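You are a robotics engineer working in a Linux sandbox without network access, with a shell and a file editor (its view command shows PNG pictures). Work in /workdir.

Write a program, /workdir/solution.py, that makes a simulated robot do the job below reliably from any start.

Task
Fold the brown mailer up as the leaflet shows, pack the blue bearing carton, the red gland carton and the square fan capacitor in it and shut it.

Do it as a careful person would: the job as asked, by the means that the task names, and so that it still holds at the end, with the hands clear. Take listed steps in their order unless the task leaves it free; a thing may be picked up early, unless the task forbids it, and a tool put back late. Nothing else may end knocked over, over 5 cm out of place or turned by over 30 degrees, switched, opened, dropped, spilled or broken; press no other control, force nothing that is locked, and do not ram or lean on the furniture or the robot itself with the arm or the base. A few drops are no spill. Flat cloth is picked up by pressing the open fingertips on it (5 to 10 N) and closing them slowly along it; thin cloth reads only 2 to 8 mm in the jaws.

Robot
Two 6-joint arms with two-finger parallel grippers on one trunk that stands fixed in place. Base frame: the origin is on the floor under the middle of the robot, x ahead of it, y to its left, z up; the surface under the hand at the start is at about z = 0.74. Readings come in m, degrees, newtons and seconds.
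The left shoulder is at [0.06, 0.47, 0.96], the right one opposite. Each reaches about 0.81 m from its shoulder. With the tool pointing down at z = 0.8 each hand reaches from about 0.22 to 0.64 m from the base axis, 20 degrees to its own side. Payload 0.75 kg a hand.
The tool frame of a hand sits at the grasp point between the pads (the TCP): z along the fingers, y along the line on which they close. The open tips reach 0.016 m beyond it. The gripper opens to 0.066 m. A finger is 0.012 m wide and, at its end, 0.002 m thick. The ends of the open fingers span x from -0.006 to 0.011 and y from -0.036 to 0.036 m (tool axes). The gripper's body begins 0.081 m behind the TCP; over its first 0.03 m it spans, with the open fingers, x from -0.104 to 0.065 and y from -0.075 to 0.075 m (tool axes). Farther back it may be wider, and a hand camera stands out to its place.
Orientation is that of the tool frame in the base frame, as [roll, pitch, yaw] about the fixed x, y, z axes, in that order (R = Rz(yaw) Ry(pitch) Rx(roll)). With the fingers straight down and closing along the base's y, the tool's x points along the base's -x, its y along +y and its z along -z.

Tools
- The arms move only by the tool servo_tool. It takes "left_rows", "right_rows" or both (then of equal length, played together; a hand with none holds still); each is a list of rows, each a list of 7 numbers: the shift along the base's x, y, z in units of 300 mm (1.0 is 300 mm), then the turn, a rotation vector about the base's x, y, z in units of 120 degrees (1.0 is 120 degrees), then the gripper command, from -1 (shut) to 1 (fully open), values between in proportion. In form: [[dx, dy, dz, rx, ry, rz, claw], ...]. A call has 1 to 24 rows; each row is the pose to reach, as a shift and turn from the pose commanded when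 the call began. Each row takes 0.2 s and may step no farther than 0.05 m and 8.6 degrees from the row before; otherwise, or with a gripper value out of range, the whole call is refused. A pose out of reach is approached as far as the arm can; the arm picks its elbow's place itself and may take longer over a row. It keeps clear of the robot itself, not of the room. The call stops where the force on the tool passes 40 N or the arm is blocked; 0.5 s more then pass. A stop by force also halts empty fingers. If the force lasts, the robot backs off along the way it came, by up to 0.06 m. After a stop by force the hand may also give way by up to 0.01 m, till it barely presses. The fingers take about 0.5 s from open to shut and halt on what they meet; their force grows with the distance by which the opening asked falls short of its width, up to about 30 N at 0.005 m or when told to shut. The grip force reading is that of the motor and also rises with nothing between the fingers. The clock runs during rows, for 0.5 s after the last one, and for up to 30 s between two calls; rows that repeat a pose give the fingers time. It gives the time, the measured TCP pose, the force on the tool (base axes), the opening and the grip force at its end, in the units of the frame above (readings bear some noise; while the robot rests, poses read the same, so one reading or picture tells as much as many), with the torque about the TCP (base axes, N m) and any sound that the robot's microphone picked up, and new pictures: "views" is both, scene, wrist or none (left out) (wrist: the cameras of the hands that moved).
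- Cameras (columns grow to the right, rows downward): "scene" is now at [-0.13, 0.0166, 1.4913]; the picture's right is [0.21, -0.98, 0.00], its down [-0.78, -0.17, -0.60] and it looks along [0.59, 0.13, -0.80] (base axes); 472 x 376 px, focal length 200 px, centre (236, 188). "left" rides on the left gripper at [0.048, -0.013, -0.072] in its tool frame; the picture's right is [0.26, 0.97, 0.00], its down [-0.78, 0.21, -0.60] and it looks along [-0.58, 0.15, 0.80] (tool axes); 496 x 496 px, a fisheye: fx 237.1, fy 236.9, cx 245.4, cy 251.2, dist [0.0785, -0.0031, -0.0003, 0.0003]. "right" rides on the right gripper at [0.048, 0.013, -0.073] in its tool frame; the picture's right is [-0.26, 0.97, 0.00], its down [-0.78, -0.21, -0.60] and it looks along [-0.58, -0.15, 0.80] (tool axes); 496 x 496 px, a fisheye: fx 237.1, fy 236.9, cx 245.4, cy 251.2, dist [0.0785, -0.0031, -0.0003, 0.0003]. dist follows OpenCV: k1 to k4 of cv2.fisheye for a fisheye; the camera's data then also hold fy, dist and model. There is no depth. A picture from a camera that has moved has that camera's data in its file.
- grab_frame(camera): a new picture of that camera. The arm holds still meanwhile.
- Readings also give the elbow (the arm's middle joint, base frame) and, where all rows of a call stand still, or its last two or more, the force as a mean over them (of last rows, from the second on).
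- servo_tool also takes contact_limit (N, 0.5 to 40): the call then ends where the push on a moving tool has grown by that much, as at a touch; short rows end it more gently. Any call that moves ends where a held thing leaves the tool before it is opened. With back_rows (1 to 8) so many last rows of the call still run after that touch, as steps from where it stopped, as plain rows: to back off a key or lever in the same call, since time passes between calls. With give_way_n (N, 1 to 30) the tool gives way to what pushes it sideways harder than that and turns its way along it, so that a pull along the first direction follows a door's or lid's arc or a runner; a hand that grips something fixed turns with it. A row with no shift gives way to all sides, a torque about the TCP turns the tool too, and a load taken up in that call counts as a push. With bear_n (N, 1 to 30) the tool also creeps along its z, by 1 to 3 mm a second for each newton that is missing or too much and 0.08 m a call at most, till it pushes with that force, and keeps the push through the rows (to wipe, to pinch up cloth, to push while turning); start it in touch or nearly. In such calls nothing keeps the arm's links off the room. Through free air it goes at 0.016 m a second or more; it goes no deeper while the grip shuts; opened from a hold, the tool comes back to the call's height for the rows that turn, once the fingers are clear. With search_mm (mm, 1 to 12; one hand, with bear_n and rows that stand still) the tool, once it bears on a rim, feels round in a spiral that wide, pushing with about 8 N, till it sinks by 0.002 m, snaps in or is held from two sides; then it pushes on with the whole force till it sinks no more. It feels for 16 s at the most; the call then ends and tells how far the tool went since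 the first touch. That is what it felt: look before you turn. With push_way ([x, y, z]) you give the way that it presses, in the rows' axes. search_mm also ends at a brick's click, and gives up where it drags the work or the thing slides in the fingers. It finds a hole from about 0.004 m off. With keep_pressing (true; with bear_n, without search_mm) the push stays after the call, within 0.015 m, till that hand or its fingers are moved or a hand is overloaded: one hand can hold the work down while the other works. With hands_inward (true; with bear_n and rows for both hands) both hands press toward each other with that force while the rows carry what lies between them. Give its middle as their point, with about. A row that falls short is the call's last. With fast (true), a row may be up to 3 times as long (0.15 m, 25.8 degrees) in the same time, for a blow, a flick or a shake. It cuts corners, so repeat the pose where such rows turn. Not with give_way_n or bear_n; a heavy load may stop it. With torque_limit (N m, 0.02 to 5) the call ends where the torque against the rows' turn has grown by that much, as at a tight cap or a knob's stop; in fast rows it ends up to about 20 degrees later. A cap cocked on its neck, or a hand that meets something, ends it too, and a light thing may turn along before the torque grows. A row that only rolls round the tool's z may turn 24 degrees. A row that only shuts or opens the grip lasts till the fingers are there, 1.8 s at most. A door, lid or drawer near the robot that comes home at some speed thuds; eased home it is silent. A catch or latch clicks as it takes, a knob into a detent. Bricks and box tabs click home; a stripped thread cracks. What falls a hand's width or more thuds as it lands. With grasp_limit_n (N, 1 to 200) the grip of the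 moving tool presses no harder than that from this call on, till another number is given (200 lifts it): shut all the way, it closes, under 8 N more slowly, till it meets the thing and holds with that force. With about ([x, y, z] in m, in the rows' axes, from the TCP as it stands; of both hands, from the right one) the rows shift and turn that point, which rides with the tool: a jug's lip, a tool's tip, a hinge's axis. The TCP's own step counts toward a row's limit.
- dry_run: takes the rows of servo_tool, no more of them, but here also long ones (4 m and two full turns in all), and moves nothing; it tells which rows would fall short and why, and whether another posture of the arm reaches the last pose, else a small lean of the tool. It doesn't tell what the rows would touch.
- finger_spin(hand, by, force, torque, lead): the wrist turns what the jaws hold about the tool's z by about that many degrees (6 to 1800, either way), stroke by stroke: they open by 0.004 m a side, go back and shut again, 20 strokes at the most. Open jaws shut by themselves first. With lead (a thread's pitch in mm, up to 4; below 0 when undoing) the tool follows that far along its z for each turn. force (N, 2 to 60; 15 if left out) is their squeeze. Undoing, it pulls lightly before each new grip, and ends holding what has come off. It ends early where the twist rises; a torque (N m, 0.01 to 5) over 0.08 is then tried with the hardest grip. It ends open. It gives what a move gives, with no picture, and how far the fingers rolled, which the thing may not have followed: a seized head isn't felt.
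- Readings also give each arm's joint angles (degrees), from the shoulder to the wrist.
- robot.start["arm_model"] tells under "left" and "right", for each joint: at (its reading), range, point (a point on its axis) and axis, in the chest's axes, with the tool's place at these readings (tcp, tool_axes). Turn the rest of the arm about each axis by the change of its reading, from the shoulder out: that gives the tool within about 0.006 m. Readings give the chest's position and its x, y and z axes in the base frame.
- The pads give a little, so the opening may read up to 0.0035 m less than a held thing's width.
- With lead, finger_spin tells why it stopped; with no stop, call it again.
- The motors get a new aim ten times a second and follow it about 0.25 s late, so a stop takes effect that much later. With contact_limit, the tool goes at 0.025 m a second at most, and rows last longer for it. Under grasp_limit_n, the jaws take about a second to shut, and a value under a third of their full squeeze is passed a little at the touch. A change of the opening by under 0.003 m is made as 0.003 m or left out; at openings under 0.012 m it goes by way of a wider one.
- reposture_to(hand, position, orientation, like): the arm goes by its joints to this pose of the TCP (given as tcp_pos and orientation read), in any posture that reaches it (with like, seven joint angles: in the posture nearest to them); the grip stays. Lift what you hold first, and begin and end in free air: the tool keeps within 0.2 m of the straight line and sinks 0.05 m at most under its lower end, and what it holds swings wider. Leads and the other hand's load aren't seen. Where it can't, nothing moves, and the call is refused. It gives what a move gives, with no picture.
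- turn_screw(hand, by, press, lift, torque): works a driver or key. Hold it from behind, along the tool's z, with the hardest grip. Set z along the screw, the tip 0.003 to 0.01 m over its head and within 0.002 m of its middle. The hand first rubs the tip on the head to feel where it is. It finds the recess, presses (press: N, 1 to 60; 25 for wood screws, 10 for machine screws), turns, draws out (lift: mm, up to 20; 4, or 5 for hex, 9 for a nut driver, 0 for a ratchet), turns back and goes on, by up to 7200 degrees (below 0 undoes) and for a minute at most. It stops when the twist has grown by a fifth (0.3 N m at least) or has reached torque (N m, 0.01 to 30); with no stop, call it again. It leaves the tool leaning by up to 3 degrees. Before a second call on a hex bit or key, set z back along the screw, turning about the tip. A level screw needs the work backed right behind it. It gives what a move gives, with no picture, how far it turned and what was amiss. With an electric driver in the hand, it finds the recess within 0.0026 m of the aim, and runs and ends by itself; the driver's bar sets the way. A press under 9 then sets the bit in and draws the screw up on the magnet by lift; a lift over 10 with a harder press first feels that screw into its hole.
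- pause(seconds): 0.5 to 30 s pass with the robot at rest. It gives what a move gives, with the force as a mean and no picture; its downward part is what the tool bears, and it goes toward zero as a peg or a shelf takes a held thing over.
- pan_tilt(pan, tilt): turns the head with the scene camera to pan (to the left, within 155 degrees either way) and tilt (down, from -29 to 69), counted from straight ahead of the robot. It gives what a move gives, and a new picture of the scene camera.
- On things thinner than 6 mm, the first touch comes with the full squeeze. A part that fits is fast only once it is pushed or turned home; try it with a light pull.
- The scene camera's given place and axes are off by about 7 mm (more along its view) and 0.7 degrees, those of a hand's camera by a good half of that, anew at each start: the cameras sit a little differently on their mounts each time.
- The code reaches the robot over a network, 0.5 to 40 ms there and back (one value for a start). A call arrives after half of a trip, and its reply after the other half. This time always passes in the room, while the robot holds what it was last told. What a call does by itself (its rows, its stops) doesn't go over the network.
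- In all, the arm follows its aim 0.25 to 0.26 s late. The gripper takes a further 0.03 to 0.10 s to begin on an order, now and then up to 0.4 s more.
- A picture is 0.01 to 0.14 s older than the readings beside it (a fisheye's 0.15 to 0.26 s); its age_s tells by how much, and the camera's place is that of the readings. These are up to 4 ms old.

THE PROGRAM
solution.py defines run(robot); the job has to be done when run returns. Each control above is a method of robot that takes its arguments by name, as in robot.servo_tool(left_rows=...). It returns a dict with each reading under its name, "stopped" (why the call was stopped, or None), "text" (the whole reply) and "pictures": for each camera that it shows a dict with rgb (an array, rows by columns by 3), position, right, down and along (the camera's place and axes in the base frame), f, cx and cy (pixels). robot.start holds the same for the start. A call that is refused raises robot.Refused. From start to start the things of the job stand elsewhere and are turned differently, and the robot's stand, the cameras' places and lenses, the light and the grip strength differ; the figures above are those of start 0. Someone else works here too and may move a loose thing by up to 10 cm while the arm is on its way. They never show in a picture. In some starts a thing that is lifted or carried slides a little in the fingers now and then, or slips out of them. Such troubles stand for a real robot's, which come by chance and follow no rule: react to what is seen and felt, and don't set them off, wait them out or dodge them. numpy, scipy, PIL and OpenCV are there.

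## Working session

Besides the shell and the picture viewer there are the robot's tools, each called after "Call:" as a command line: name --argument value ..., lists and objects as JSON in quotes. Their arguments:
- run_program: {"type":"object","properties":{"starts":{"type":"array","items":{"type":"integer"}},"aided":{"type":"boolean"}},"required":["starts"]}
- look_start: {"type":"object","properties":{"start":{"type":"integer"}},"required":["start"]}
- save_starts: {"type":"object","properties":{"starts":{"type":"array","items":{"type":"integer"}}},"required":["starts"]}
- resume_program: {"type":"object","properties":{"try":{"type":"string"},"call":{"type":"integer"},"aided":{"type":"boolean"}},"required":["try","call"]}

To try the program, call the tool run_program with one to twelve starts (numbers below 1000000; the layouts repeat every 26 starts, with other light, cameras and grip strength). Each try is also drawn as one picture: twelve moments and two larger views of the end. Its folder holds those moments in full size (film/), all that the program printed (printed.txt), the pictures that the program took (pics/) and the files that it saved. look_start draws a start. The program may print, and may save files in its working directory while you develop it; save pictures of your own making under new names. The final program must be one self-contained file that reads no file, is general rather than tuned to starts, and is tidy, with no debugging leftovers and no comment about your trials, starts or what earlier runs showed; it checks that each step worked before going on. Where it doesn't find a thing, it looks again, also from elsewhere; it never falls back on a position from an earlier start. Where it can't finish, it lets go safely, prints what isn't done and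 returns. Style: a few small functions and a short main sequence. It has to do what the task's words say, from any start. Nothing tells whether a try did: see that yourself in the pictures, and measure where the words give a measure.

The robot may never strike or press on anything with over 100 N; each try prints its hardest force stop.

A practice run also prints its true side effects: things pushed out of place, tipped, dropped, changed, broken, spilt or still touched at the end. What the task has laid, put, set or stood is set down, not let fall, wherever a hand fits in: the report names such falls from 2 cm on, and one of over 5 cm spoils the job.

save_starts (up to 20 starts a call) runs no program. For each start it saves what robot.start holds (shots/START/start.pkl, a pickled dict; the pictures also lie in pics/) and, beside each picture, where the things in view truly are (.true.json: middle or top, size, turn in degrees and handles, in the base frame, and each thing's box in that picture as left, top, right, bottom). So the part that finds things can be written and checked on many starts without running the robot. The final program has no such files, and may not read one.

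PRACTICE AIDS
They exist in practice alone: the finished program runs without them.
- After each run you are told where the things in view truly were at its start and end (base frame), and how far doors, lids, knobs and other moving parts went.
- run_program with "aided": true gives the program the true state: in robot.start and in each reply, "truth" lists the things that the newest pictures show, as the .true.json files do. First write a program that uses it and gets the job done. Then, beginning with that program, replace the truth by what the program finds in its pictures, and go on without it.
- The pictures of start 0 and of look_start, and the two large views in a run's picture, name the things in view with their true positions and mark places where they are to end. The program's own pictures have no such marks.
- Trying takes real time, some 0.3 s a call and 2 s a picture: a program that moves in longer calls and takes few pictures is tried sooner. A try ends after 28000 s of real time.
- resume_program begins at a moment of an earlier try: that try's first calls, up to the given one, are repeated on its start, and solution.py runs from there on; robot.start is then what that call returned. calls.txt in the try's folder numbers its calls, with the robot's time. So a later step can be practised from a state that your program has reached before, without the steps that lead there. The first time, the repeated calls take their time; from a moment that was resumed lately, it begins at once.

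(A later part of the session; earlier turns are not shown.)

```bash
cd /workdir && cat job.py
```

```text
from dev import *
OTHER = {'left': 'right', 'right': 'left'}
UP = np.array([0, 0, 1.])
WALLS = {'front': -1, 'back': 1}
BENCH = 390.0

class Stuck(Exception):
    pass

# ---------------------------------------------------------------- poses by the mailer

def each(path):
    return {hand: path(hand) for hand in HANDS}

def raised(X, height):
    return pose(p=height * UP) @ X

def backed(X, length):
    return X @ pose(p=[0, 0, -length])

def finger(width=OPEN):
    """The tip of the finger that lies lowest when a hand leans in from its side; with a negative width, the other one."""
    return TIP + [0, width / 2, 0]

def place(c, hand, at, lean=0, heading=90, roll=-90, point=TIP, tilt=0):
    """A hand's pose by the mailer's axes, mirrored for the right hand; at heading 90 it leans in from its own side, at 0 from the front."""
    s = SIDE[hand]
    R = hand_at(np.zeros(3), -heading * s, lean, roll * s)[:3, :3] @ turn([0, -tilt, 0])
    return c.box @ pose(R, np.multiply(at, [1, s, 1]) - R @ (point * [1, s, 1]))

def where(c, hand, point=TIP):
    s = SIDE[hand]
    return apply(inv(c.box) @ c.arms[hand].pose, point * [1, s, 1]) * [1, s, 1]

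def on_panel(c, hand, name, u, w, off=0, **angles):
    """Where a point of the blank's underside gets to, by the hand's mirrored axes, with the creases at these angles."""
    s, full = SIDE[hand], lambda key: key if key in PANELS else f'{hand} {key}'.replace('_', ' ')
    frames = panel_frames({**c.angles, **{full(key): angle for key, angle in angles.items()}})
    return apply(frames[full(name)], [u, s * w, -off]) * [1, s, 1]

def side_arc(u, hinge, radius, angle):
    a = np.radians(angle)
    return np.array([u, hinge + radius * np.cos(a), CARD / 2 + radius * np.sin(a)])

def stand_by(c, *hands):
    c.move(**{hand: place(c, hand, [-60, 200, 130], 35) for hand in hands})

def lookout(hand, variant=0):
    x, y, z, yaw = ((330, 460, 220, -20), (400, 330, 260, -70), (440, 480, 240, 30))[variant % 3]
    return hand_at([x, y * SIDE[hand], TABLE + z], yaw * SIDE[hand])

def withdraw(c, variant=0):
    c.move(250, **each(lambda hand: (lookout(hand, variant), OPEN)))

def pinch(c, *hands):
    """Shut the fingers; tells whether each hand has card between them."""
    c.move(hold=4, **{hand: (None, 0) for hand in hands})
    say('pinch', *[c.arms[hand].width for hand in hands])
    return all(1 < c.arms[hand].width < 22 for hand in hands)

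def let_go(c, *hands):
    for hand in hands:
        c.arms[hand].load = np.zeros(3)
    c.move(hold=3, **{hand: (None, 26) for hand in hands})
    c.move(**{hand: backed(c.arms[hand].target, 70) for hand in hands})

def press(c, force, *hands):
    for hand in hands:
        c.arms[hand].load = -force * UP
    c.move(hold=4, **{hand: (None, None) for hand in hands})

# ---------------------------------------------------------------- finding the blank and making room

def find_blank(c):
    """Find the flat blank and calibrate both arms and the scene camera on it."""
    for hand in HANDS:
        c.jump(hand, lookout(hand))
    for pan in (0, 0, 20, -20):
        c.take(c.robot.pan_tilt(pan=pan, tilt=54))
        scene = c.view('scene')
        c.box, score = search_mailer(scene, {}, np.array([380, 0]), 280, np.arange(-60, 61, 3))
        say('blank', score, c.box[:2, 3], yaw_of(c.box))
        if score > .25:
            surveyed = c.survey()
            withdraw(c)
            if surveyed:
                return c.align_scene()
    raise Stuck('the flat mailer was not found')

def slide(c, x):
    """Drag the mailer with two fingertips to the middle of the table, square to the robot."""
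    goal = planar(x, 0, 0)
    for _ in range(4):
        if apart(c.box, goal) < 14:
            return
        u, shift = np.interp(c.box[0, 3], [260, 380], [40, -10]), np.clip(c.box[1, 3] / 2, -90, 90)
        both = lambda box, z: each(lambda hand: box @ inv(c.box) @ place(c, hand, [u, 130 - shift * SIDE[hand], z], 25))
        c.move(**{hand: (X, 0) for hand, X in both(c.box, 70).items()})
        c.go(**both(c.box, 10))
        if c.look(HANDS) < 12:
            c.move(30, 0, **both(c.box, 2))
            for arm in c.arms.values():
                arm.load = -5 * UP
            c.move(**both(c.box, 2))
            c.move(60, **each(lambda hand: [both(blend(c.box, goal, s), 2)[hand] for s in (.25, .5, .75, 1)]))
            for arm in c.arms.values():
                arm.load = np.zeros(3)
            c.box = goal
        c.move(**each(lambda hand: [raised(c.arms[hand].target, z) for z in (0, 10, 80)]))
        c.look(HANDS)
    if apart(c.box, goal) > 40:
        raise Stuck('the mailer would not slide into place')

# ---------------------------------------------------------------- handling the items

def spot_item(c, name, wrong=()):
    """Find an item roughly, by the best sighting of the three cameras that lies off the leaflet and off the places found empty."""
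    barred = lambda P: ((P[..., 0] > c.depth - 10) & (abs(P[..., 1]) < 250)) + sum(norm(P - spot, axis=-1) < 30 for spot in wrong)
    sightings = [search_item(c.bare_view(camera), name, np.array([460, y]), (250, size), 4, barred=barred)
                 for camera, y, size in (('scene', 0, 660), ('left', 360, 300), ('right', -360, 300))]
    say('spot', name, *[np.r_[score * 100, X[:2, 3]] for X, score in sightings], item_truth(c, name))
    return max(sightings, key=lambda sighting: sighting[1])[0]

def touches_mailer(c, X, margin=8):
    frames = panel_frames(c.angles)
    P = np.vstack([apply(inv(X) @ c.box @ frames[name], points[:, :3]) for name, points in RIMS.items()])
    return any(((P > low - margin) & (P < high + margin)).all(1).any() for low, high in BULK)

def grasps(c, hand, name, leans, worst=8):
    """Ways to hold an item by two of its sides, each as the hand's pose in the item's frame; the best first."""
    arm, item, found = c.arms[hand], c.items[name], []
    others = [other[:3, 3] for key, other in c.items.items() if key != name]
    for yaw in range(90, 450, 90 if ITEMS[name][1] == ITEMS[name][2] else 180):
        for lean in leans:
            hold = hand_at([0, 0, 4.5], yaw, lean)
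            (q, easy), (_, easy_above) = arm.solve(item @ hold), arm.solve(item @ backed(hold, 60))
            body = apply(item @ hold, BODY)
            crowded = sum(norm(apply(item @ hold, finger(w)) - other) < 48 for other in others for w in (OPEN, -OPEN))
            crowded += ((body[:, 0] > c.depth - 15) & (abs(body[:, 1]) < 330)).any()
            crowded += 2 * any(touches_mailer(c, item @ backed(hold, length)) for length in (0, 35)) + 9 * touches_mailer(c, item @ backed(hold, 70))
            if crowded <= worst and easy and easy_above and not ((body[:, 0] < 185) & (body[:, 2] < TABLE + 105)).any():
                found.append((abs(lean) + abs(q[5]) / 10 + 50 * crowded, hold))
    return [hold for _, hold in sorted(found, key=lambda pair: pair[0])]

def close_in(c, name):
    """Bring the nearer hand over an item and measure its place from there; tells which hand."""
    wrong = []
    for attempt in range(9):
        hand = HANDS[int(c.items[name][1, 3] < 0)]
        holds = grasps(c, hand, name, LEANS)
        if holds:
            c.swing(hand, c.items[name] @ backed(holds[0], 70), OPEN)
            seen, score = search_item(c.bare_view(hand), name, c.items[name][:2, 3], 50, 1)
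            say('close', name, score * 100, seen[:2, 3], yaw_of(seen), item_truth(c, name))
            if score > .5:
                shift, c.items[name] = norm((seen - c.items[name])[:3, 3]), seen
                if shift < 25:
                    return hand
                continue
        wrong.append(c.items[name][:3, 3])
        c.swing(hand, lookout(hand))
        withdraw(c, attempt)
        c.items[name] = spot_item(c, name, wrong[-2:])
        withdraw(c)
    raise Stuck(f'the {name} was not found within reach')

def holds_item(c, hand, name):
    return abs(c.arms[hand].width - ITEMS[name][1] + 1) < 4

def pick(c, hand, name, hold):
    """Take an item up a little; tells the hand's pose in the item's frame, or None if it isn't held."""
    arm, width = c.arms[hand], ITEMS[name][1]
    c.swing(hand, c.items[name] @ backed(hold, 50), OPEN)
    seen, score = search_item(c.bare_view(hand), name, c.items[name][:2, 3], 16, 1)
    say('pick', name, score * 100, seen[:2, 3], yaw_of(seen), item_truth(c, name))
    if score < .5:
        return None
    period = 90 if width == ITEMS[name][2] else 180
    item = c.items[name] = planar(*seen[:2, 3], yaw_of(c.items[name]) + (yaw_of(seen @ inv(c.items[name])) + period / 2) % period - period / 2)
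    c.go(80, **{hand: item @ backed(hold, 24)})
    c.move(50, **{hand: item @ hold})
    say('down', apply(inv(item) @ arm.pose, TIP))
    if arm.pose[2, 3] < arm.target[2, 3] + 5:
        c.squeeze = 18
        c.move(hold=5, **{hand: (None, 0)})
        say('grip', arm.width)
        if holds_item(c, hand, name):
            c.carrying = True
            held = inv(item) @ arm.pose
            c.move(80, **{hand: raised(item @ hold, 26)})
            if holds_item(c, hand, name):
                return held
    release(c, hand, OPEN)

def release(c, hand, width):
    c.squeeze, c.carrying = 200, False
    c.move(hold=3, **{hand: (None, width)})
    c.move(**{hand: backed(c.arms[hand].target, 70)})

def in_the_way(c, p, x):
    """Whether a point of the table lies where the hands will work, or where the blank will pass on its way there."""
    swept = np.vstack([apply(blend(c.box, planar(x, 0, 0), s), FLAT_RIM[::3, :3]) for s in np.linspace(.15, 1, 7)])
    return abs(p[1]) < (415 if abs(p[0] - BENCH) < 105 else 335) or norm(swept[:, :2] - p[:2], axis=1).min() < 48

def parking(c, hand, name, hold, scene, x):
    """The free spot nearest to the hand's side of the work, where it can set the item down."""
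    rgb, P = top_view(*scene, (430, 450 * SIDE[hand]), (220, 200), 5, TABLE)
    bare = (colours(rgb)['green'] > .1) | (norm(P - c.items[name][:3, 3], axis=2) < 50)
    room = cv2.distanceTransform(bare.astype(np.uint8), cv2.DIST_L2, 5)[8:-8:2, 8:-8:2] * 5
    spots = P[8:-8:2, 8:-8:2].reshape(-1, 3)
    for k in np.argsort(norm(spots[:, :2] - [400, 440 * SIDE[hand]], axis=1) + 20 * np.maximum(65 - room.ravel(), 0)):
        spot = planar(*spots[k, :2], yaw_of(c.items[name]))
        if not in_the_way(c, spots[k], x) and c.arms[hand].solve(spot @ hold)[1]:
            return spot

def park(c, name, x):
    """Carry an item, low over the table, to a free spot beside the work."""
    for _ in range(6):
        scene = c.view('scene')
        hand = close_in(c, name)
        for hold in grasps(c, hand, name, LEANS):
            spot = parking(c, hand, name, hold, scene, x)
            if spot is not None:
                break
        else:
            break
        held = pick(c, hand, name, hold)
        if held is not None:
            c.move(120, **{hand: raised(spot @ held, 26)})
            if holds_item(c, hand, name):
                c.move(50, **{hand: raised(spot @ held, .5)})
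            c.items[name] = c.arms[hand].pose @ inv(held)
            c.items[name] = planar(*c.items[name][:2, 3], yaw_of(c.items[name]))
            release(c, hand, OPEN)
            close_in(c, name)
        c.swing(hand, lookout(hand))
        if held is not None and not in_the_way(c, c.items[name][:3, 3] + [0, 12 * SIDE[hand], 0], x):
            return
    raise Stuck(f'the {name} could not be moved out of the way')

def make_room(c):
    """Clear the items from the work and lay the blank there, short of the leaflet."""
    c.depth = free_depth(c.view('scene'))
    x = np.clip(c.depth - 305, 290, BENCH)
    c.items = {name: spot_item(c, name) for name in ITEMS}
    for name in sorted(ITEMS, key=lambda name: -abs(c.items[name][1, 3])):
        if in_the_way(c, c.items[name][:3, 3] - [0, 10 * np.sign(c.items[name][1, 3]), 0], x):
            park(c, name, x)
    mark(c, 'parked')
    c.look()
    slide(c, x)
    c.survey()

# ---------------------------------------------------------------- folding

def pry_up(c, hand, name, u, edge, angle, tilt=0):
    """Press one finger on the card, shut the other on a flap's edge, and tip the hand over."""
    arm, gap = c.arms[hand], 3
    corner = np.array([5. * (tilt > 0), 0, 0])
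    at = lambda z, a=0, width=OPEN: place(c, hand, [u, edge + gap - OPEN, z], 1.8 - a, point=finger(-width) + corner, tilt=tilt)
    c.move(**{hand: (at(70), OPEN)})
    for force in (14, 16, 18, 18):
        c.go(**{hand: (at(12), OPEN)})
        c.look([hand])
        c.go(40, .7, **{hand: at(6)})
        c.move(20, 0, **{hand: at(2.5)})
        arm.contact = finger(-OPEN * arm.side) + corner
        press(c, force, hand)
        c.squeeze, arm.grip = 4, 0
        c.move(hold=6, **{hand: at(2.5, 0, OPEN - gap)})
        say('shut', arm.width, where(c, hand, finger(-arm.width) + corner), where(c, hand, finger(arm.width) + corner))
        for a in (3, 12, angle):
            if arm.width > 55:
                c.move(**{hand: at(2.5, a, arm.width)})
        say('tipped', arm.width, where(c, hand, finger(-arm.width) + corner), where(c, hand, finger(arm.width) + corner), c.reply[hand + '_contact_force'])
        lifted = arm.width > 50
        c.squeeze, arm.grip, arm.load = 200, OPEN if lifted else arm.width, np.zeros(3)
        c.move(hold=5, **{hand: (None, None)})
        c.move(**{hand: [raised(arm.target, 20), (at(70), OPEN)]})
        arm.contact = TIP
        if lifted:
            c.angles[name] = .55 * angle - 5
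            return stand_by(c, hand)
    raise Stuck(f'the {name} would not lift')

def ear_grip(c, hand, wall, angle, depth=10, radius=42):
    """The pose that holds an ear near its crease, from the side, when its wall stands at `angle`."""
    s, ear = SIDE[hand], f'{hand} {wall} ear'
    along = hand_at(np.zeros(3), -90 * s, 45 + angle / 45 + 12 * (wall == 'back') * np.sin(np.radians(angle)))[:3, 2]
    bend = np.degrees(np.arctan(panel_frames({wall: angle})[wall][:3, 2] @ along / (s * along[1])))
    c.angles.update({wall: angle, ear: bend})
    E = panel_frames(c.angles)[ear]
    return c.box @ tool(apply(E, [WALLS[wall] * (56.5 + radius), s * (95 + depth), CARD / 2]), along, -s * E[:3, 2])

def pinch_ears(c, wall):
    at = lambda hand, r, a, width, z=0: (place(c, hand, side_arc((98.5 - 6 * (r > 30)) * WALLS[wall], 95, r, a) + z * UP, 45 + 10 * (a < 20), point=finger(width)), width)
    c.move(**each(lambda hand: at(hand, 75, 0, OPEN, 60)))
    c.go(**each(lambda hand: at(hand, 66, 0, OPEN, 8)))
    c.look(HANDS, [f'{hand} {wall} ear' for hand in HANDS])
    c.go(40, **each(lambda hand: at(hand, 58, 0, OPEN, 3)))
    c.move(60, **each(lambda hand: [at(hand, 41, 6, OPEN), at(hand, 41, 35, 40), at(hand, 24, 33, 16)]))
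    c.move(40, **each(lambda hand: (ear_grip(c, hand, wall, 0), 12)))
    return pinch(c, *HANDS)

def raise_wall(c, wall, most=160):
    """Hold a wall by both ears and roll it far past upright, since the crease springs back."""
< truncated lines 307-345 >
            c.arms[hand].load, c.angles['back'] = -7 * UP, angle
            return c.move(**{hand: wall_grip(c, hand, angle)})
        let_go(c, hand)
    raise Stuck('the back wall could not be held')

def sweep_back_ear(c, hand, most=165):
    poke = lambda bend, out=40, up=0: place(c, hand, on_panel(c, hand, 'back ear', 90, 95 + out, 4, back_ear=bend) + up * UP, 54, tilt=np.interp(bend, [0, 100, 160], [2, 8, 18]))
    c.move(**{hand: (poke(-25, 75, 15), 0)})
    c.go(**{hand: poke(-28)})
    c.move(100, **{hand: [poke(bend) for bend in np.linspace(-10, most, 12)]})
    snap(c, 'swept', ('scene',))
    c.move(**{hand: [poke(bend) for bend in (135, 110, 85, 60, 45)] + [poke(30, 70, 50)]})
    c.angles[hand + ' back ear'] = 86

def pinch_front_ear(c, hand):
    """Sweep the ear round with one finger and pinch it to the front wall with the other."""
    at = lambda u, width, w, z=28: (place(c, hand, [u, w, z], 35, roll=180, point=finger(width)), width)
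    c.swing(hand, *at(-88, 0, 150, 90))
    c.go(**{hand: at(-88, 0, 139)})
    c.move(80, **{hand: [at(-66, 0, 139), at(-66, 22, 137), at(-66, 42, 125), at(-66, 48, 103)]})
    c.move(80, **{hand: [at(-66, 42, 78), at(-64, 24, 62)]})
    c.squeeze = 12
    c.move(hold=4, **{hand: (at(-59, 6, 60)[0], 0)})
    snap(c, 'pinch', ('scene',))
    c.squeeze, pinched = 200, c.arms[hand].width > 4
    c.move(80, **{hand: [at(-59, 22, 62), at(-59, 34, 80), at(-59, 38, 102), at(-72, 50, 116), at(-72, 50, 150, 90)]})
    return pinched

def fold_ears(c, hand):
    front, back, pinched = hand + ' front ear', hand + ' back ear', False
    c.look([hand], ['front', 'back', front, back, hand + ' inner'])
    for _ in range(3):
        if c.angles[back] < 45:
            sweep_back_ear(c, hand)
        pinched = pinched or pinch_front_ear(c, hand)
        c.angles[front] = 86 * pinched
        stand_by(c, hand)
        c.look([hand], ['front', 'back'], {back: (86, 0, 25)})
        snap(c, 'ears', ('scene', hand))
        if pinched and c.angles[back] > 45:
            return
    raise Stuck(f'the {hand} ears would not fold in')

def side_grip(c, hand, outer, fold, reach=36, lean=None, width=None):
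    """The upper fingertip on the inner wall and the lower one on the outer wall, or as near to it as `lean` and `width` allow."""
    top = min(.47 * fold, 64)
    upper = on_panel(c, hand, 'inner', -12, 168.2 + reach, outer=outer, top=top, inner=fold - top)
    lower = on_panel(c, hand, 'outer', -12, 127.7, outer=outer)
    if lean is None:
        lean, width = np.degrees(np.arctan2(upper[2] - lower[2], lower[1] - upper[1])), norm(upper - lower)
    return place(c, hand, upper, lean, point=finger(-width), tilt=np.interp(lean, [10, 45], [20, 6])), width

def side_path(c, hand):
    return [side_grip(c, hand, *a) for a in (
        (0, 4, 50, 45, 0), (8, 20, 44, 45, 0), (30, 30, 42, 47, 0), (45, 36, 40, 49, 20), (60, 44, 37, 50, 54), (80, 60, 36, 50, 60),
        (90, 90), (90, 112), (90, 135), (90, 155), (90, 170), (90, 180))]

def roll_side(c, hand):
    """Raise the side wall with one finger and roll its inner half over the ears with the other."""
    c.move(**{hand: (place(c, hand, [-12, 245, 60], 45), 0)})
    c.go(**{hand: place(c, hand, [-12, 240, 7], 45)})
    for grip in side_path(c, hand):
        c.move(60, **{hand: grip})
    pinch(c, hand)
    snap(c, 'shut', ('scene', hand))
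    c.move(**{hand: side_grip(c, hand, 90, 180, 39, -6, 9)[0]})

def lock_side(c, hand):
    """Rock the pinched side wall till both its tabs click into their slots."""
    arm = c.arms[hand]
    pivot = where(c, hand, finger(arm.width))
    rock = lambda lean: c.move(hold=3, **{hand: (place(c, hand, pivot, lean, point=finger(arm.width), tilt=20), 0)})
    for lean in (2, 8, 0, -7, 4, 11, -2, -10, 14, -13):
        if c.clicks < 2:
            rock(lean)
            snap(c, f'rock{lean}', ('scene',))
    rock(1)

def fold_side(c, hand):
    fold_ears(c, hand)
    mark(c, hand + 'ears')
    c.clicks = 0
    roll_side(c, hand)
    lock_side(c, hand)
    if c.clicks < 2:
        raise Stuck(f'the tabs of the {hand} side would not click in')
    c.angles.update({f'{hand} {name}': 90 for name in ('outer', 'top', 'inner', 'front ear', 'back ear')})

def square_up(c):
    """With both side walls in the hands, draw the tray to the place where it is packed."""
    goal = planar(BENCH - 30, 0, 0)
    for arm in c.arms.values():
        arm.load = np.zeros(3)
    c.move(40, **each(lambda hand: goal @ inv(c.box) @ c.arms[hand].target))
    c.box = goal

def seat_sides(c):
    """Press both side walls down on their tabs."""
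    top = lambda z: each(lambda hand: (place(c, hand, [-15, 85, z], 45, roll=-60), 0))
    let_go(c, *HANDS)
    c.move(**top(90))
    c.go(**top(72))
    c.move(30, **top(65))
    press(c, 12, *HANDS)
    press(c, 0, *HANDS)
    c.move(**top(90))
    stand_by(c, *HANDS)

def fold_tray(c):
    stand_by(c, *HANDS)
    for hand in HANDS:
        pry_up(c, hand, hand + ' inner', 0, 229.7, 45)
    mark(c, 'inner')
    fold_wall(c, 'back')
    slide(c, BENCH)
    mark(c, 'back')
    fold_wall(c, 'front')
    stand_by(c, 'left')
    mark(c, 'walls')
    hold_back_wall(c, 'right')
    fold_side(c, 'left')
    mark(c, 'leftside')
    press(c, 7, 'left')
    let_go(c, 'right')
    c.swing('right', place(c, 'right', [-60, 200, 130], 35))
    fold_side(c, 'right')
    mark(c, 'sides')
    c.angles.update(front=89, back=89)
    square_up(c)
    seat_sides(c)
    c.look(HANDS, ['lid'])
    snap(c, 'tray', ('scene', 'left', 'right'))
    withdraw(c)

# ---------------------------------------------------------------- packing

SPOTS = {'blue bearing carton': (-18, -32, -4), 'red gland carton': (-18, 32, -4), 'square fan capacitor': (28, 0, -25)}

def carry_in(c, hand, name):
    """Carry the held item round the lid and over a side wall, and set it down in the mailer."""
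    (u, v, lean), s = SPOTS[name], SIDE[hand]
    at = lambda u, v, z, lean=lean: c.box @ hand_at([u, v, CARD + 4.5 + z], 180, lean)
    steps = (lambda: c.swing(hand, at(-40, 270 * s, 30, 0)), c.look, lambda: c.move(**{hand: [at(-35, 200 * s, 80, -4), at(u - 20, v, 80)]}),
             lambda: c.go(60, **{hand: at(u - 4, v, 62)}), lambda: c.go(60, **{hand: at(u, v, 22)}))
    for step in steps:
        step()
        if c.arms[hand].width < 20:
            return False
    for z in (12, 0):
        if c.arms[hand].pose[2, 3] < c.arms[hand].target[2, 3] + 3:
            c.move(30, **{hand: at(u, v, z)})
    c.squeeze, c.carrying = 200, False
    c.move(hold=3, **{hand: (None, ITEMS[name][1] + 9)})
    c.move(80, **{hand: at(u - 10 * (lean < -10), v, 80)})
    snap(c, 'laid', (hand, 'scene'))
    say(item_truth(c, name))
    c.move(**{hand: [at(u - 25, v, 90), at(-40, 270 * s, 100, 0)]})
    return True

def fell_inside(c, hand, name):
    """Look for an item that slipped from the fingers below where the hand stopped; tells whether it lies in the mailer."""
    below = c.arms[hand].pose[:2, 3]
    c.move(**{hand: (pose(p=[0, 0, TABLE + 100 - c.arms[hand].target[2, 3]]) @ c.arms[hand].target, OPEN)})
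    c.items[name] = search_item(c.bare_view(hand), name, below, 70, 2)[0]
    say('fell', name, c.items[name][:2, 3], item_truth(c, name))
    c.move(**{hand: c.box @ hand_at([-40, 270 * SIDE[hand], 105], 180)})
    return (abs(apply(inv(c.box), c.items[name][:3, 3])[:2]) < [55, 90]).all()

def pack(c, name):
    for attempt in range(6):
        hand = close_in(c, name)
        holds = grasps(c, hand, name, SPOTS[name][2:], attempt)
        if not holds:
            park(c, name, BENCH)
        elif pick(c, hand, name, holds[0]) is not None:
            done = carry_in(c, hand, name)
            c.squeeze, c.carrying = 200, False
            done = done or fell_inside(c, hand, name)
            c.swing(hand, lookout(hand), OPEN)
            if done:
                del c.items[name]
                return
    raise Stuck(f'the {name} could not be packed')

# ---------------------------------------------------------------- shutting the lid

def tuck_grip(c, hand, bend):
    """The pose that holds the tuck flap by its end, from the side, when it is bent by `bend`."""
    s = SIDE[hand]
    return c.box @ panel_frames({**c.angles, 'tuck': bend})['tuck'] @ tool([263, s * 62, CARD / 2], [0, -s, 0], [0, 0, s])

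def bend_tuck(c, hand):
    for _ in range(3):
        c.swing(hand, backed(tuck_grip(c, hand, c.angles['tuck']), 100), 26)
        c.look([hand], ['lid', 'tuck'])
        X = tuck_grip(c, hand, c.angles['tuck'])
        c.go(100, **{hand: [backed(X, 45), X]})
        if pinch(c, hand):
            c.arms[hand].load = -5 * UP
            c.move(**{hand: [tuck_grip(c, hand, bend) for bend in (*range(0, 136, 15), 115, 95, 74)]})
            c.angles['tuck'] = 60
            return let_go(c, hand)
        let_go(c, hand)
    raise Stuck('the tuck flap could not be held')

def wing_grip(c, hand, lid, bend):
    """The pose that holds a wing of the lid by its outer edge, tipped outward as far as the pinch allows."""
    s, lean, wing = SIDE[hand], np.radians(72 - .9 * max(lid, 0)), hand + ' wing'
    grip = tool([198, s * 131, CARD / 2], [-np.cos(lean), -s * np.sin(lean), 0], [0, 0, -s], TIP - [0, 0, 12])
    return c.box @ panel_frames({**c.angles, 'lid': lid, wing: bend})[wing] @ grip @ about(TIP, [s * np.interp(bend, [60, 89, 98], [0, 4, 10]), 0, 0])

def turn_wrist_over(c, hand):
    c.swing(hand, place(c, hand, [0, 280, 150], 60, roll=-45))
    c.jump(hand, c.arms[hand].target, True)

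def pinch_wings(c):
    for hand in HANDS:
        turn_wrist_over(c, hand)
        c.swing(hand, backed(wing_grip(c, hand, 0, 0), 80), 36)
    for _ in range(3):
        c.look(HANDS, ['lid', 'tuck'])
        c.go(100, **each(lambda hand: [(backed(wing_grip(c, hand, c.angles['lid'], 0), length), 36) for length in (40, 0)]))
        if pinch(c, *HANDS):
            return
        let_go(c, *HANDS)
    raise Stuck('the wings of the lid could not be held')

def lead_wings_in(c):
    """Turn both wings forward together and draw the lid down by them till they are between the walls."""
    c.box = planar(BENCH + 35, 8, 0)
    c.move(60, **each(lambda hand: wing_grip(c, hand, 0, 0)))
    for arm in c.arms.values():
        arm.load = -2 * UP
    c.move(**each(lambda hand: [wing_grip(c, hand, 0, bend) for bend in np.linspace(0, 84, 8)]))
    for arm in c.arms.values():
        arm.load = np.array([0, -3 * arm.side, -2])
    c.move(**each(lambda hand: wing_grip(c, hand, 0, 98)))
    c.squeeze = 8
    c.move(60, **each(lambda hand: [wing_grip(c, hand, lid, bend) for lid, bend in ((10, 98), (20, 98), (30, 98), (40, 96), (50, 93))]))
    snap(c, 'down', ('scene',))
    c.squeeze = 200
    for arm in c.arms.values():
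        arm.load = -1 * UP
    c.move(**each(lambda hand: wing_grip(c, hand, 50, 89)))
    c.angles.update({'lid': 50, 'tuck': 55, 'left wing': 89, 'right wing': 89})

def leave_wing(c, hand):
    X = c.arms[hand].target
    c.arms[hand].load = np.zeros(3)
    c.move(hold=4, **{hand: (None, 26)})
    c.move(60, **{hand: [pose(p=shift) @ X for shift in ([-36, 0, 10], [-44, 40 * SIDE[hand], 22])]})
    c.move(**{hand: place(c, hand, [-40, 200, 130], 66, 30, 0)})
    turn_wrist_over(c, hand)

def astride(c, hand, lid, bend, back):
    """One fingertip on the tuck flap and the other on the lid, `back` from their crease."""
    rear, front = (on_panel(c, hand, name, 229.5 + r, -20, lid=lid, tuck=bend) for name, r in (('lid', -back), ('tuck', 35)))
    width, lean = norm(rear - front), np.degrees(np.arctan2(rear[2] - front[2], rear[0] - front[0]))
    return place(c, hand, rear, lean, 0, 90, finger(width), 20 - lean / 2), width

def cage_lid(c, hand):
    """Set the open fingers astride the lid's front crease, so that the lid can't spring up."""
    stand_by(c, hand)
    c.look([hand], ['lid', 'tuck'])
    X, width = astride(c, hand, 48, 54, 26)
    c.swing(hand, raised(X, 35), width)
    c.go(**{hand: raised(X, 10)})
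    c.push(hand, [(X, width)])
    snap(c, 'corner', ('scene',))

def behind(c, hand, u, w=24, z=42):
    return place(c, hand, [u, w, z], 55, 110, -75, TIP + [5, 0, 0])

def back_stop(c, hand):
    """Set the shut fingers against the back wall, so that the mailer can't slide away."""
    c.move(**{hand: [(behind(c, hand, 75, 170, 100), 0), behind(c, hand, 75, 50, 70)]})
    c.go(80, **{hand: behind(c, hand, 68)})
    c.move(20, **{hand: behind(c, hand, 58)})
    c.box = c.box @ pose(p=[where(c, hand, TIP + [5, 0, 0])[0] - 58, 0, 0])

def tuck_in(c, hand):
    """Push the tuck flap under the lid, lower it behind the front wall and press the lid home."""
    c.push(hand, [astride(c, hand, *a) for a in ((48, 75, 30), (49, 95, 35), (50, 116, 42), (56, 116, 44), (62, 116, 45), (68, 116, 45))])
    snap(c, 'in', ('scene', hand))
    on_lid = lambda lid, lean: (place(c, hand, on_panel(c, hand, 'lid', 188, -20, lid=lid), lean, 0, 90, finger(62), 20), 62)
    c.push(hand, [on_lid(71, 2), on_lid(81, -2)])
    c.move(40, **{hand: on_lid(91, -4)})
    press(c, 6, hand)
    snap(c, 'pressed', ('scene', hand))
    press(c, 0, hand)
    c.move(**{hand: raised(c.arms[hand].target, 60)})
    c.angles.update({'lid': 88, 'tuck': 90})

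def shut_lid(c):
    c.angles.update(lid=0, tuck=0)
    bend_tuck(c, 'right')
    mark(c, 'tucked')
    pinch_wings(c)
    lead_wings_in(c)
    mark(c, 'led')
    leave_wing(c, 'right')
    cage_lid(c, 'right')
    leave_wing(c, 'left')
    stand_by(c, 'left')
    c.look(['left'], ['lid', 'tuck'])
    back_stop(c, 'left')
    mark(c, 'caged')
    tuck_in(c, 'right')
    c.move(left=[behind(c, 'left', 72, 40, 60), behind(c, 'left', 75, 170, 100)])
    stand_by(c, *HANDS)
    c.look(HANDS)
    lid = search_angle([c.view(name) for name in ('scene', *HANDS)], c.box, c.angles, 'lid', np.arange(90, 0, -10))
    say('lid', lid)
    snap(c, 'end', ('scene', 'left', 'right'))
    if lid < 80:
        raise Stuck('the lid would not stay shut')

# ---------------------------------------------------------------- the job

def stand_clear(c):
    """Open both hands, draw them back along the fingers and take them up out of the way."""
    c.squeeze, c.carrying = 200, False
    let_go(c, *HANDS)
    c.move(**each(lambda hand: raised(c.arms[hand].target, max(TABLE + 160 - c.arms[hand].target[2, 3], 0))))

def run(robot):
    c = Cell(robot)
    c, at = begin(robot)  # dev
    steps = [('find the mailer', find_blank), ('make room', make_room), ('fold the mailer', fold_tray),
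             *[(f'pack the {name}', lambda c, name=name: pack(c, name)) for name in SPOTS], ('shut the mailer', shut_lid)]
    steps = steps[int(at[4:]) + 1 if at else 0:]  # dev
    try:
        while steps:
            steps[0][1](c)
            steps.pop(0)
            mark(c, f'step{6 - len(steps)}')
        withdraw(c)
    except (Stuck, robot.Refused) as trouble:
        print(f'Stopped because {trouble}. Not done:', ', '.join(name for name, _ in steps))
        stand_clear(c)
```

```bash
cd /workdir && cat dev.py fake.py sol_main.py show.py
```

```text
import pickle, glob, os, numpy as np
from lib import *
np.set_printoptions(suppress=True,precision=1,linewidth=200)
class Rec:
    """wraps the robot: counts calls, keeps a log"""
    def __init__(s,robot,n=0): s._r=robot; s.n=n; s.start=robot.start; s.Refused=robot.Refused; s.log=[]; s.truth=None
    def __getattr__(s,k):
        f=getattr(s._r,k)
        def g(**a):
            r=f(**a); s.n+=1
            if r.get('truth'): s.truth=r['truth']
            return r
        return g
def key(r): return (round(r['t'],1),tuple(r['left_joint angles']),tuple(r['right_joint angles']))
def mark(c,name):
    rob=c.robot; c.take(rob.pause(seconds=.5)); c.robot=None
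    pickle.dump((key(c.reply),rob.n,c),open(f'ck_{name}.pkl','wb')); c.robot=rob
    print('MARK',name,'call',rob.n,'t',c.reply['t'])
def begin(robot):
    if robot.start['t']<0.01: return Cell(Rec(robot)),None
    for f in sorted(glob.glob('/workdir/runs/*/ck_*.pkl'),reverse=True):
        k,n,c=pickle.load(open(f,'rb'))
        if abs(k[0]-robot.start['t'])<.25 and np.allclose(k[1]+k[2],key(robot.start)[1]+key(robot.start)[2],atol=1.6):
            c.robot=Rec(robot,n); c.take(robot.start); print('resumed',f); return c,os.path.basename(f)[3:-4]
    raise Exception('no checkpoint',key(robot.start))
SH={'brown mailer ':'','left ':'L','right ':'R',' wall':'',' ear':'E','lid wing':'wing',' flap':'','wall ':''}
def truth(c):
    out={}
    for t in c.robot.truth or []:
        n=t['name']
        if 'now' in t:
            for a,b in SH.items(): n=n.replace(a,b)
            out[n]=t['now']
        elif n=='brown mailer': out['box']=(t['centre'],t['yaw']+90,t['tilt'])
    return out
def tipof(c,h): return apply(inv(c.box)@c.arms[h].pose,TIP)
def snap(c,tag,cams=('scene',)):
    T={}; pics={}
    for cam in cams:
        pics[cam]=(c.bare_view if tag=='item' else c.view)(cam); T.update(truth(c))
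    c.nsnap=getattr(c,'nsnap',0)+1
    pickle.dump((pics,c.box,{h:(a.pose,a.width) for h,a in c.arms.items()},T,dict(c.angles)),open(f'snap_{c.nsnap:03d}_{tag}.pkl','wb'))
    print(tag,'L',tipof(c,'left'),round(c.arms['left'].width,1),'R',tipof(c,'right'),round(c.arms['right'].width,1),' '.join(f'{k}={v}' for k,v in T.items() if k=='box' or abs(v)>1))
    return T
_take=Cell.take
def take(self,reply):
    _take(self,reply)
    odd=[l[:150] for l in reply['text'].split('\n') if 'out of reach' in l or l.startswith('stopped') or 'sound' in l or 'hear' in l]
    if odd: print('   !!',reply['t'],odd)
    big={h[0]:np.r_[reply[h+'_contact_force']].round() for h in HANDS if norm(reply[h+'_contact_force'])>LOUD[0]}
    if big and 'grab' not in reply['text'][:40]: print('   F',reply['t'],*[f'{k}{v}' for k,v in big.items()])
LOUD=[28]
Cell.take=take
_look=Cell.look
def short(n):
    for a,b in SH.items(): n=n.replace(a,b)
    return n
def look(c,*a,**k):
    d=_look(c,*a,**k); T=truth(c); b=T.pop('box',None)
    e=np.r_[c.box[:2,3]-np.array(b[0][:2])*1000,yaw_of(c.box)-b[1]] if b else ''
    say('look',*[h[0] for h in (a[0] if a else ())],'n',getattr(c,'count',0),'moved',d,np.r_[c.box[:2,3],yaw_of(c.box)],'err',e,' '.join(f'{short(n)}={v:.0f}/{T.get(short(n),"?")}' for n,v in c.angles.items() if abs(v-T.get(short(n),v))>3))
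    return d
Cell.look=look
def item_truth(c,name):
    for t in c.robot.truth or []:
        if t['name']==name: return np.r_[np.array(t['centre'])*1000,t['yaw'],t['tilt']]
"""offline kinematic check of solution.run from a checkpoint"""
import os,sys,pickle,glob,numpy as np,lib,dev
from lib import *
def boxpts(x,y,z,n=4): return np.stack(np.meshgrid(np.linspace(*x,n),np.linspace(*y,2*n),np.linspace(*z,n)),-1).reshape(-1,3)
def parts(w,side):
    F=[]
    for s in (1,-1):
        sec=np.array([[16,-2,8,0,2],[-20,-15,16,3.6,19],[-40,-22,24,5.6,25],[-55,-27,30,6,27],[-72,-27,30,6,28]],float)
        for z in np.arange(16,-73,-4):
            x0,x1,y0,y1=[np.interp(-z,-sec[:,0],sec[:,k]) for k in (1,2,3,4)]
            F+=[[x,s*(y+w/2),z] for x in np.linspace(x0,x1,4) for y in (y0,y1)]
    return {'finger':np.array(F),'rail':boxpts((-38,30),(-76,76),(-103,-72),6),'fish':boxpts((30,66),(-13*side-18,-13*side+18),(-92,-70)),
            'd405':np.vstack([boxpts((-113,-60),(-22,22),(-135,-94)),boxpts((-60,-38),(-22,22),(-115,-95))]),'wrist':boxpts((-37,37),(-30,30),(-230,-103),5)}
def panel_gap(P,name):
    q=OUTLINES[name]; near=np.flatnonzero(abs(P[:,2]-1.5)<25)
    if not len(near): return 99
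    d=np.array([-cv2.pointPolygonTest(q,(float(P[i,0]),float(P[i,1])),True) for i in near])
    return np.hypot(np.maximum(d,0),np.maximum(abs(P[near,2]-1.5)-1.5,0)).min()
def gaps(box,angles,X,w,side,skip=0):
    out={}; F=panel_frames(angles)
    for k,P in parts(w,side).items():
        P=P[P[:,2]<16-skip]
        for n in PANELS:
            g=panel_gap(apply(inv(box@F[n])@X,P),n)
            if g<8: out[k+'/'+n]=round(g)
    return out
class FakeRobot:
    n=0; Refused=KeyboardInterrupt; truth=[dict(name='brown mailer',centre=0,yaw=0,tilt=0)]
    def pause(s,**k): return None
def install(c,verbose=False):
    from scipy.spatial import cKDTree
    st={'t':0}
    def commands(self,arm,steps,hold):
        out=[]
        for X,grip in steps:
            q=arm.inverse(X,arm.aim+arm.offsets,8)-arm.offsets
            out.append((X,grip,q,abs(q-arm.aim).max())); arm.aim,arm.grip=q,grip
        return out
    def play(self,cmds):
        import traceback
        fr=[f for f in traceback.extract_stack() if f.filename.endswith(('job.py','solution.py'))][-1]
        warn={}
        def note(k,v,lo=True):
            warn[k]=round(float((min if lo else max)(warn.get(k,v),v)))
        for i in range(len(next(iter(cmds.values())))):
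            st['t']+=.2; pts={}
            for h,a in self.arms.items():
                if h in cmds:
                    X,g,q,dq=cmds[h][i]; a.q=q; a.width=(g if g>0 else 62 if self.squeeze<5 else 45 if self.carrying else 7); self.clicks+=1; e=norm((a.pose-X)[:3,3])+norm(turn_of(a.pose@inv(X)))
                    if e>1: note(h[0]+' IK',e,0)
                    if abs(q[4])<12: note(h[0]+' q6',abs(q[4]))
                    if dq>14: note(h[0]+' dq',dq,0)
                    m=np.minimum(q-a.limits[:,0],a.limits[:,1]-q)
                    if m.min()<4: note(h[0]+f' lim{m.argmin()}',m.min())
                pts[h]={k:apply(a.pose,P) for k,P in parts(a.width,a.side).items()}
                if h in cmds:
                    for k,P in pts[h].items():
                        if k!='finger' and P[:,2].min()<TABLE+9: note(h[0]+' table '+k,P[:,2].min()-TABLE)
                        d=np.hypot(np.maximum(P[:,0]-170,0),np.maximum(P[:,2]-830,0)).min()
                        if d<15: note(h[0]+' plate '+k,d)
                    if verbose:
                        for k,g in gaps(self.box,self.angles,a.pose,a.width,a.side,25).items(): note(h[0]+' '+k,g)
            d=cKDTree(np.vstack(list(pts['left'].values()))).query(np.vstack(list(pts['right'].values())))[0].min()
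            if d<25: note('hands',d)
        if warn: print(f'  {fr.name}:{fr.lineno}',warn)
        return True
    def jump(self,name,X,flip=False):
        a=self.arms[name]; q=a.inverse(X,a.q+a.offsets)
        if flip: q=np.r_[q[:3], q[3] % 360 - 180, -q[4], q[5] % 360 - 180]
        a.aim=a.q=a.inverse(X,q)-a.offsets; print('jump',name,a.q)
    def look(self,cams=(),free=(),search={}):
        for k,v in search.items(): self.angles[k]=86
        return 0
    Cell.commands,Cell.play,Cell.jump,Cell.look=commands,play,jump,look
    Cell.go=lambda self,speed=150,within=1.5,**p:self.move(speed,**p)
    Cell.take=lambda self,r:None
    Cell.push=lambda self,name,path,*a,**k:self.move(**{name:list(path)})
    dev.snap=lambda *a,**k:{}
    dev.mark=lambda c,n:print('MARK',n,round(st['t']))
    dev.say=lib.say=lambda *a:None
    c.robot=FakeRobot()
    import job
    truth={'square fan capacitor':planar(488,-165,-101),'blue bearing carton':planar(398,440,112),'red gland carton':planar(571,367,108)}
    truth.update(eval(os.environ.get('ITEMS','{}')))
    job.spot_item=lambda c,n,w=():c.items.get(n,truth[n]) if getattr(c,'faked',0) else truth[n]
    job.search_item=lambda view,n,centre,*a:(c.items[n],1)
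    job.holds_item=lambda *a:True
    Cell.bare_view=Cell.view=lambda s,n:None
    job.top_view=lambda *a:top_view({'rgb':np.zeros((9,9,3),np.uint8)+np.uint8(TABLE_COLOUR),'f':0,'cx':4,'cy':4},np.eye(4),*a[-4:])
    Cell.view=lambda s,n:()
    job.item_truth=lambda *a:None
    job.search_angle=lambda *a:90
    for a in c.arms.values(): a.q=a.aim
if __name__=='__main__':
    f=sorted(glob.glob(f'runs/*/ck_{sys.argv[1]}.pkl'))[-1]; c=pickle.load(open(f,'rb'))[2]
    dev.begin=lambda r:(c,sys.argv[1])
    install(c,'-v' in sys.argv)
    if '-b' in sys.argv: c.box=planar(*eval(sys.argv[sys.argv.index('-b')+1]))
    import solution; solution.run(c.robot)
import sys; sys.path.insert(0,'/workdir')
from job import *
import sys,glob,pickle,numpy as np,cv2
from PIL import Image
from lib import *
def wire(im,pic,cam,box,ang,k):
    F=panel_frames(ang)
    for n,q in OUTLINES.items():
        for a,b in zip(q,np.roll(q,-1,0)):
            Q=np.c_[np.linspace(a,b,8),np.full(8,1.5)]
            cv2.polylines(im,[(((project(pic,apply(inv(cam)@box@F[n],Q))+.5)*k-.5)*16).astype(np.int32)],False,(255,0,255),1,cv2.LINE_AA,4)
def show(run,sel=None,cols=4,size=400,cams=None,out='v/a.png'):
    ims=[]
    for f in sorted(glob.glob(f'runs/{run}*/snap_*.pkl')):
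        n=int(f.split('snap_')[1][:3])
        if sel and n not in sel: continue
        pics,box,arms,T,ang=pickle.load(open(f,'rb'))
        for cam,(pic,C) in pics.items():
            if cams and cam not in cams: continue
            im=np.clip(pic['rgb'],0,255).astype(np.uint8)
            if cam=='scene':
                x,y=project(pic,apply(inv(C)@box,[30,0,40])).astype(int); r=int(pic['f']*.3)
                im=cv2.copyMakeBorder(im,200,200,200,200,0)[y-r+200:y+r+200,x-r+200:x+r+200]
            else: im=im[::-1,::-1]
            im=cv2.resize(np.ascontiguousarray(im),(size,size),interpolation=cv2.INTER_CUBIC if im.shape[0]<size else cv2.INTER_AREA)
            cv2.putText(im,f.split('snap_')[1][:-4]+' '+cam[0],(2,12),0,.45,(255,255,0)); ims.append(im)
    ims+=[np.zeros_like(ims[0])]*(-len(ims)%cols)
    Image.fromarray(np.vstack([np.hstack(ims[i:i+cols]) for i in range(0,len(ims),cols)])).save(out)
if __name__=='__main__':
    a=sys.argv+[None]*5
    show(a[1],eval(a[2]) if a[2] else None,int(a[3] or 4),int(a[4] or 400),a[5])
```

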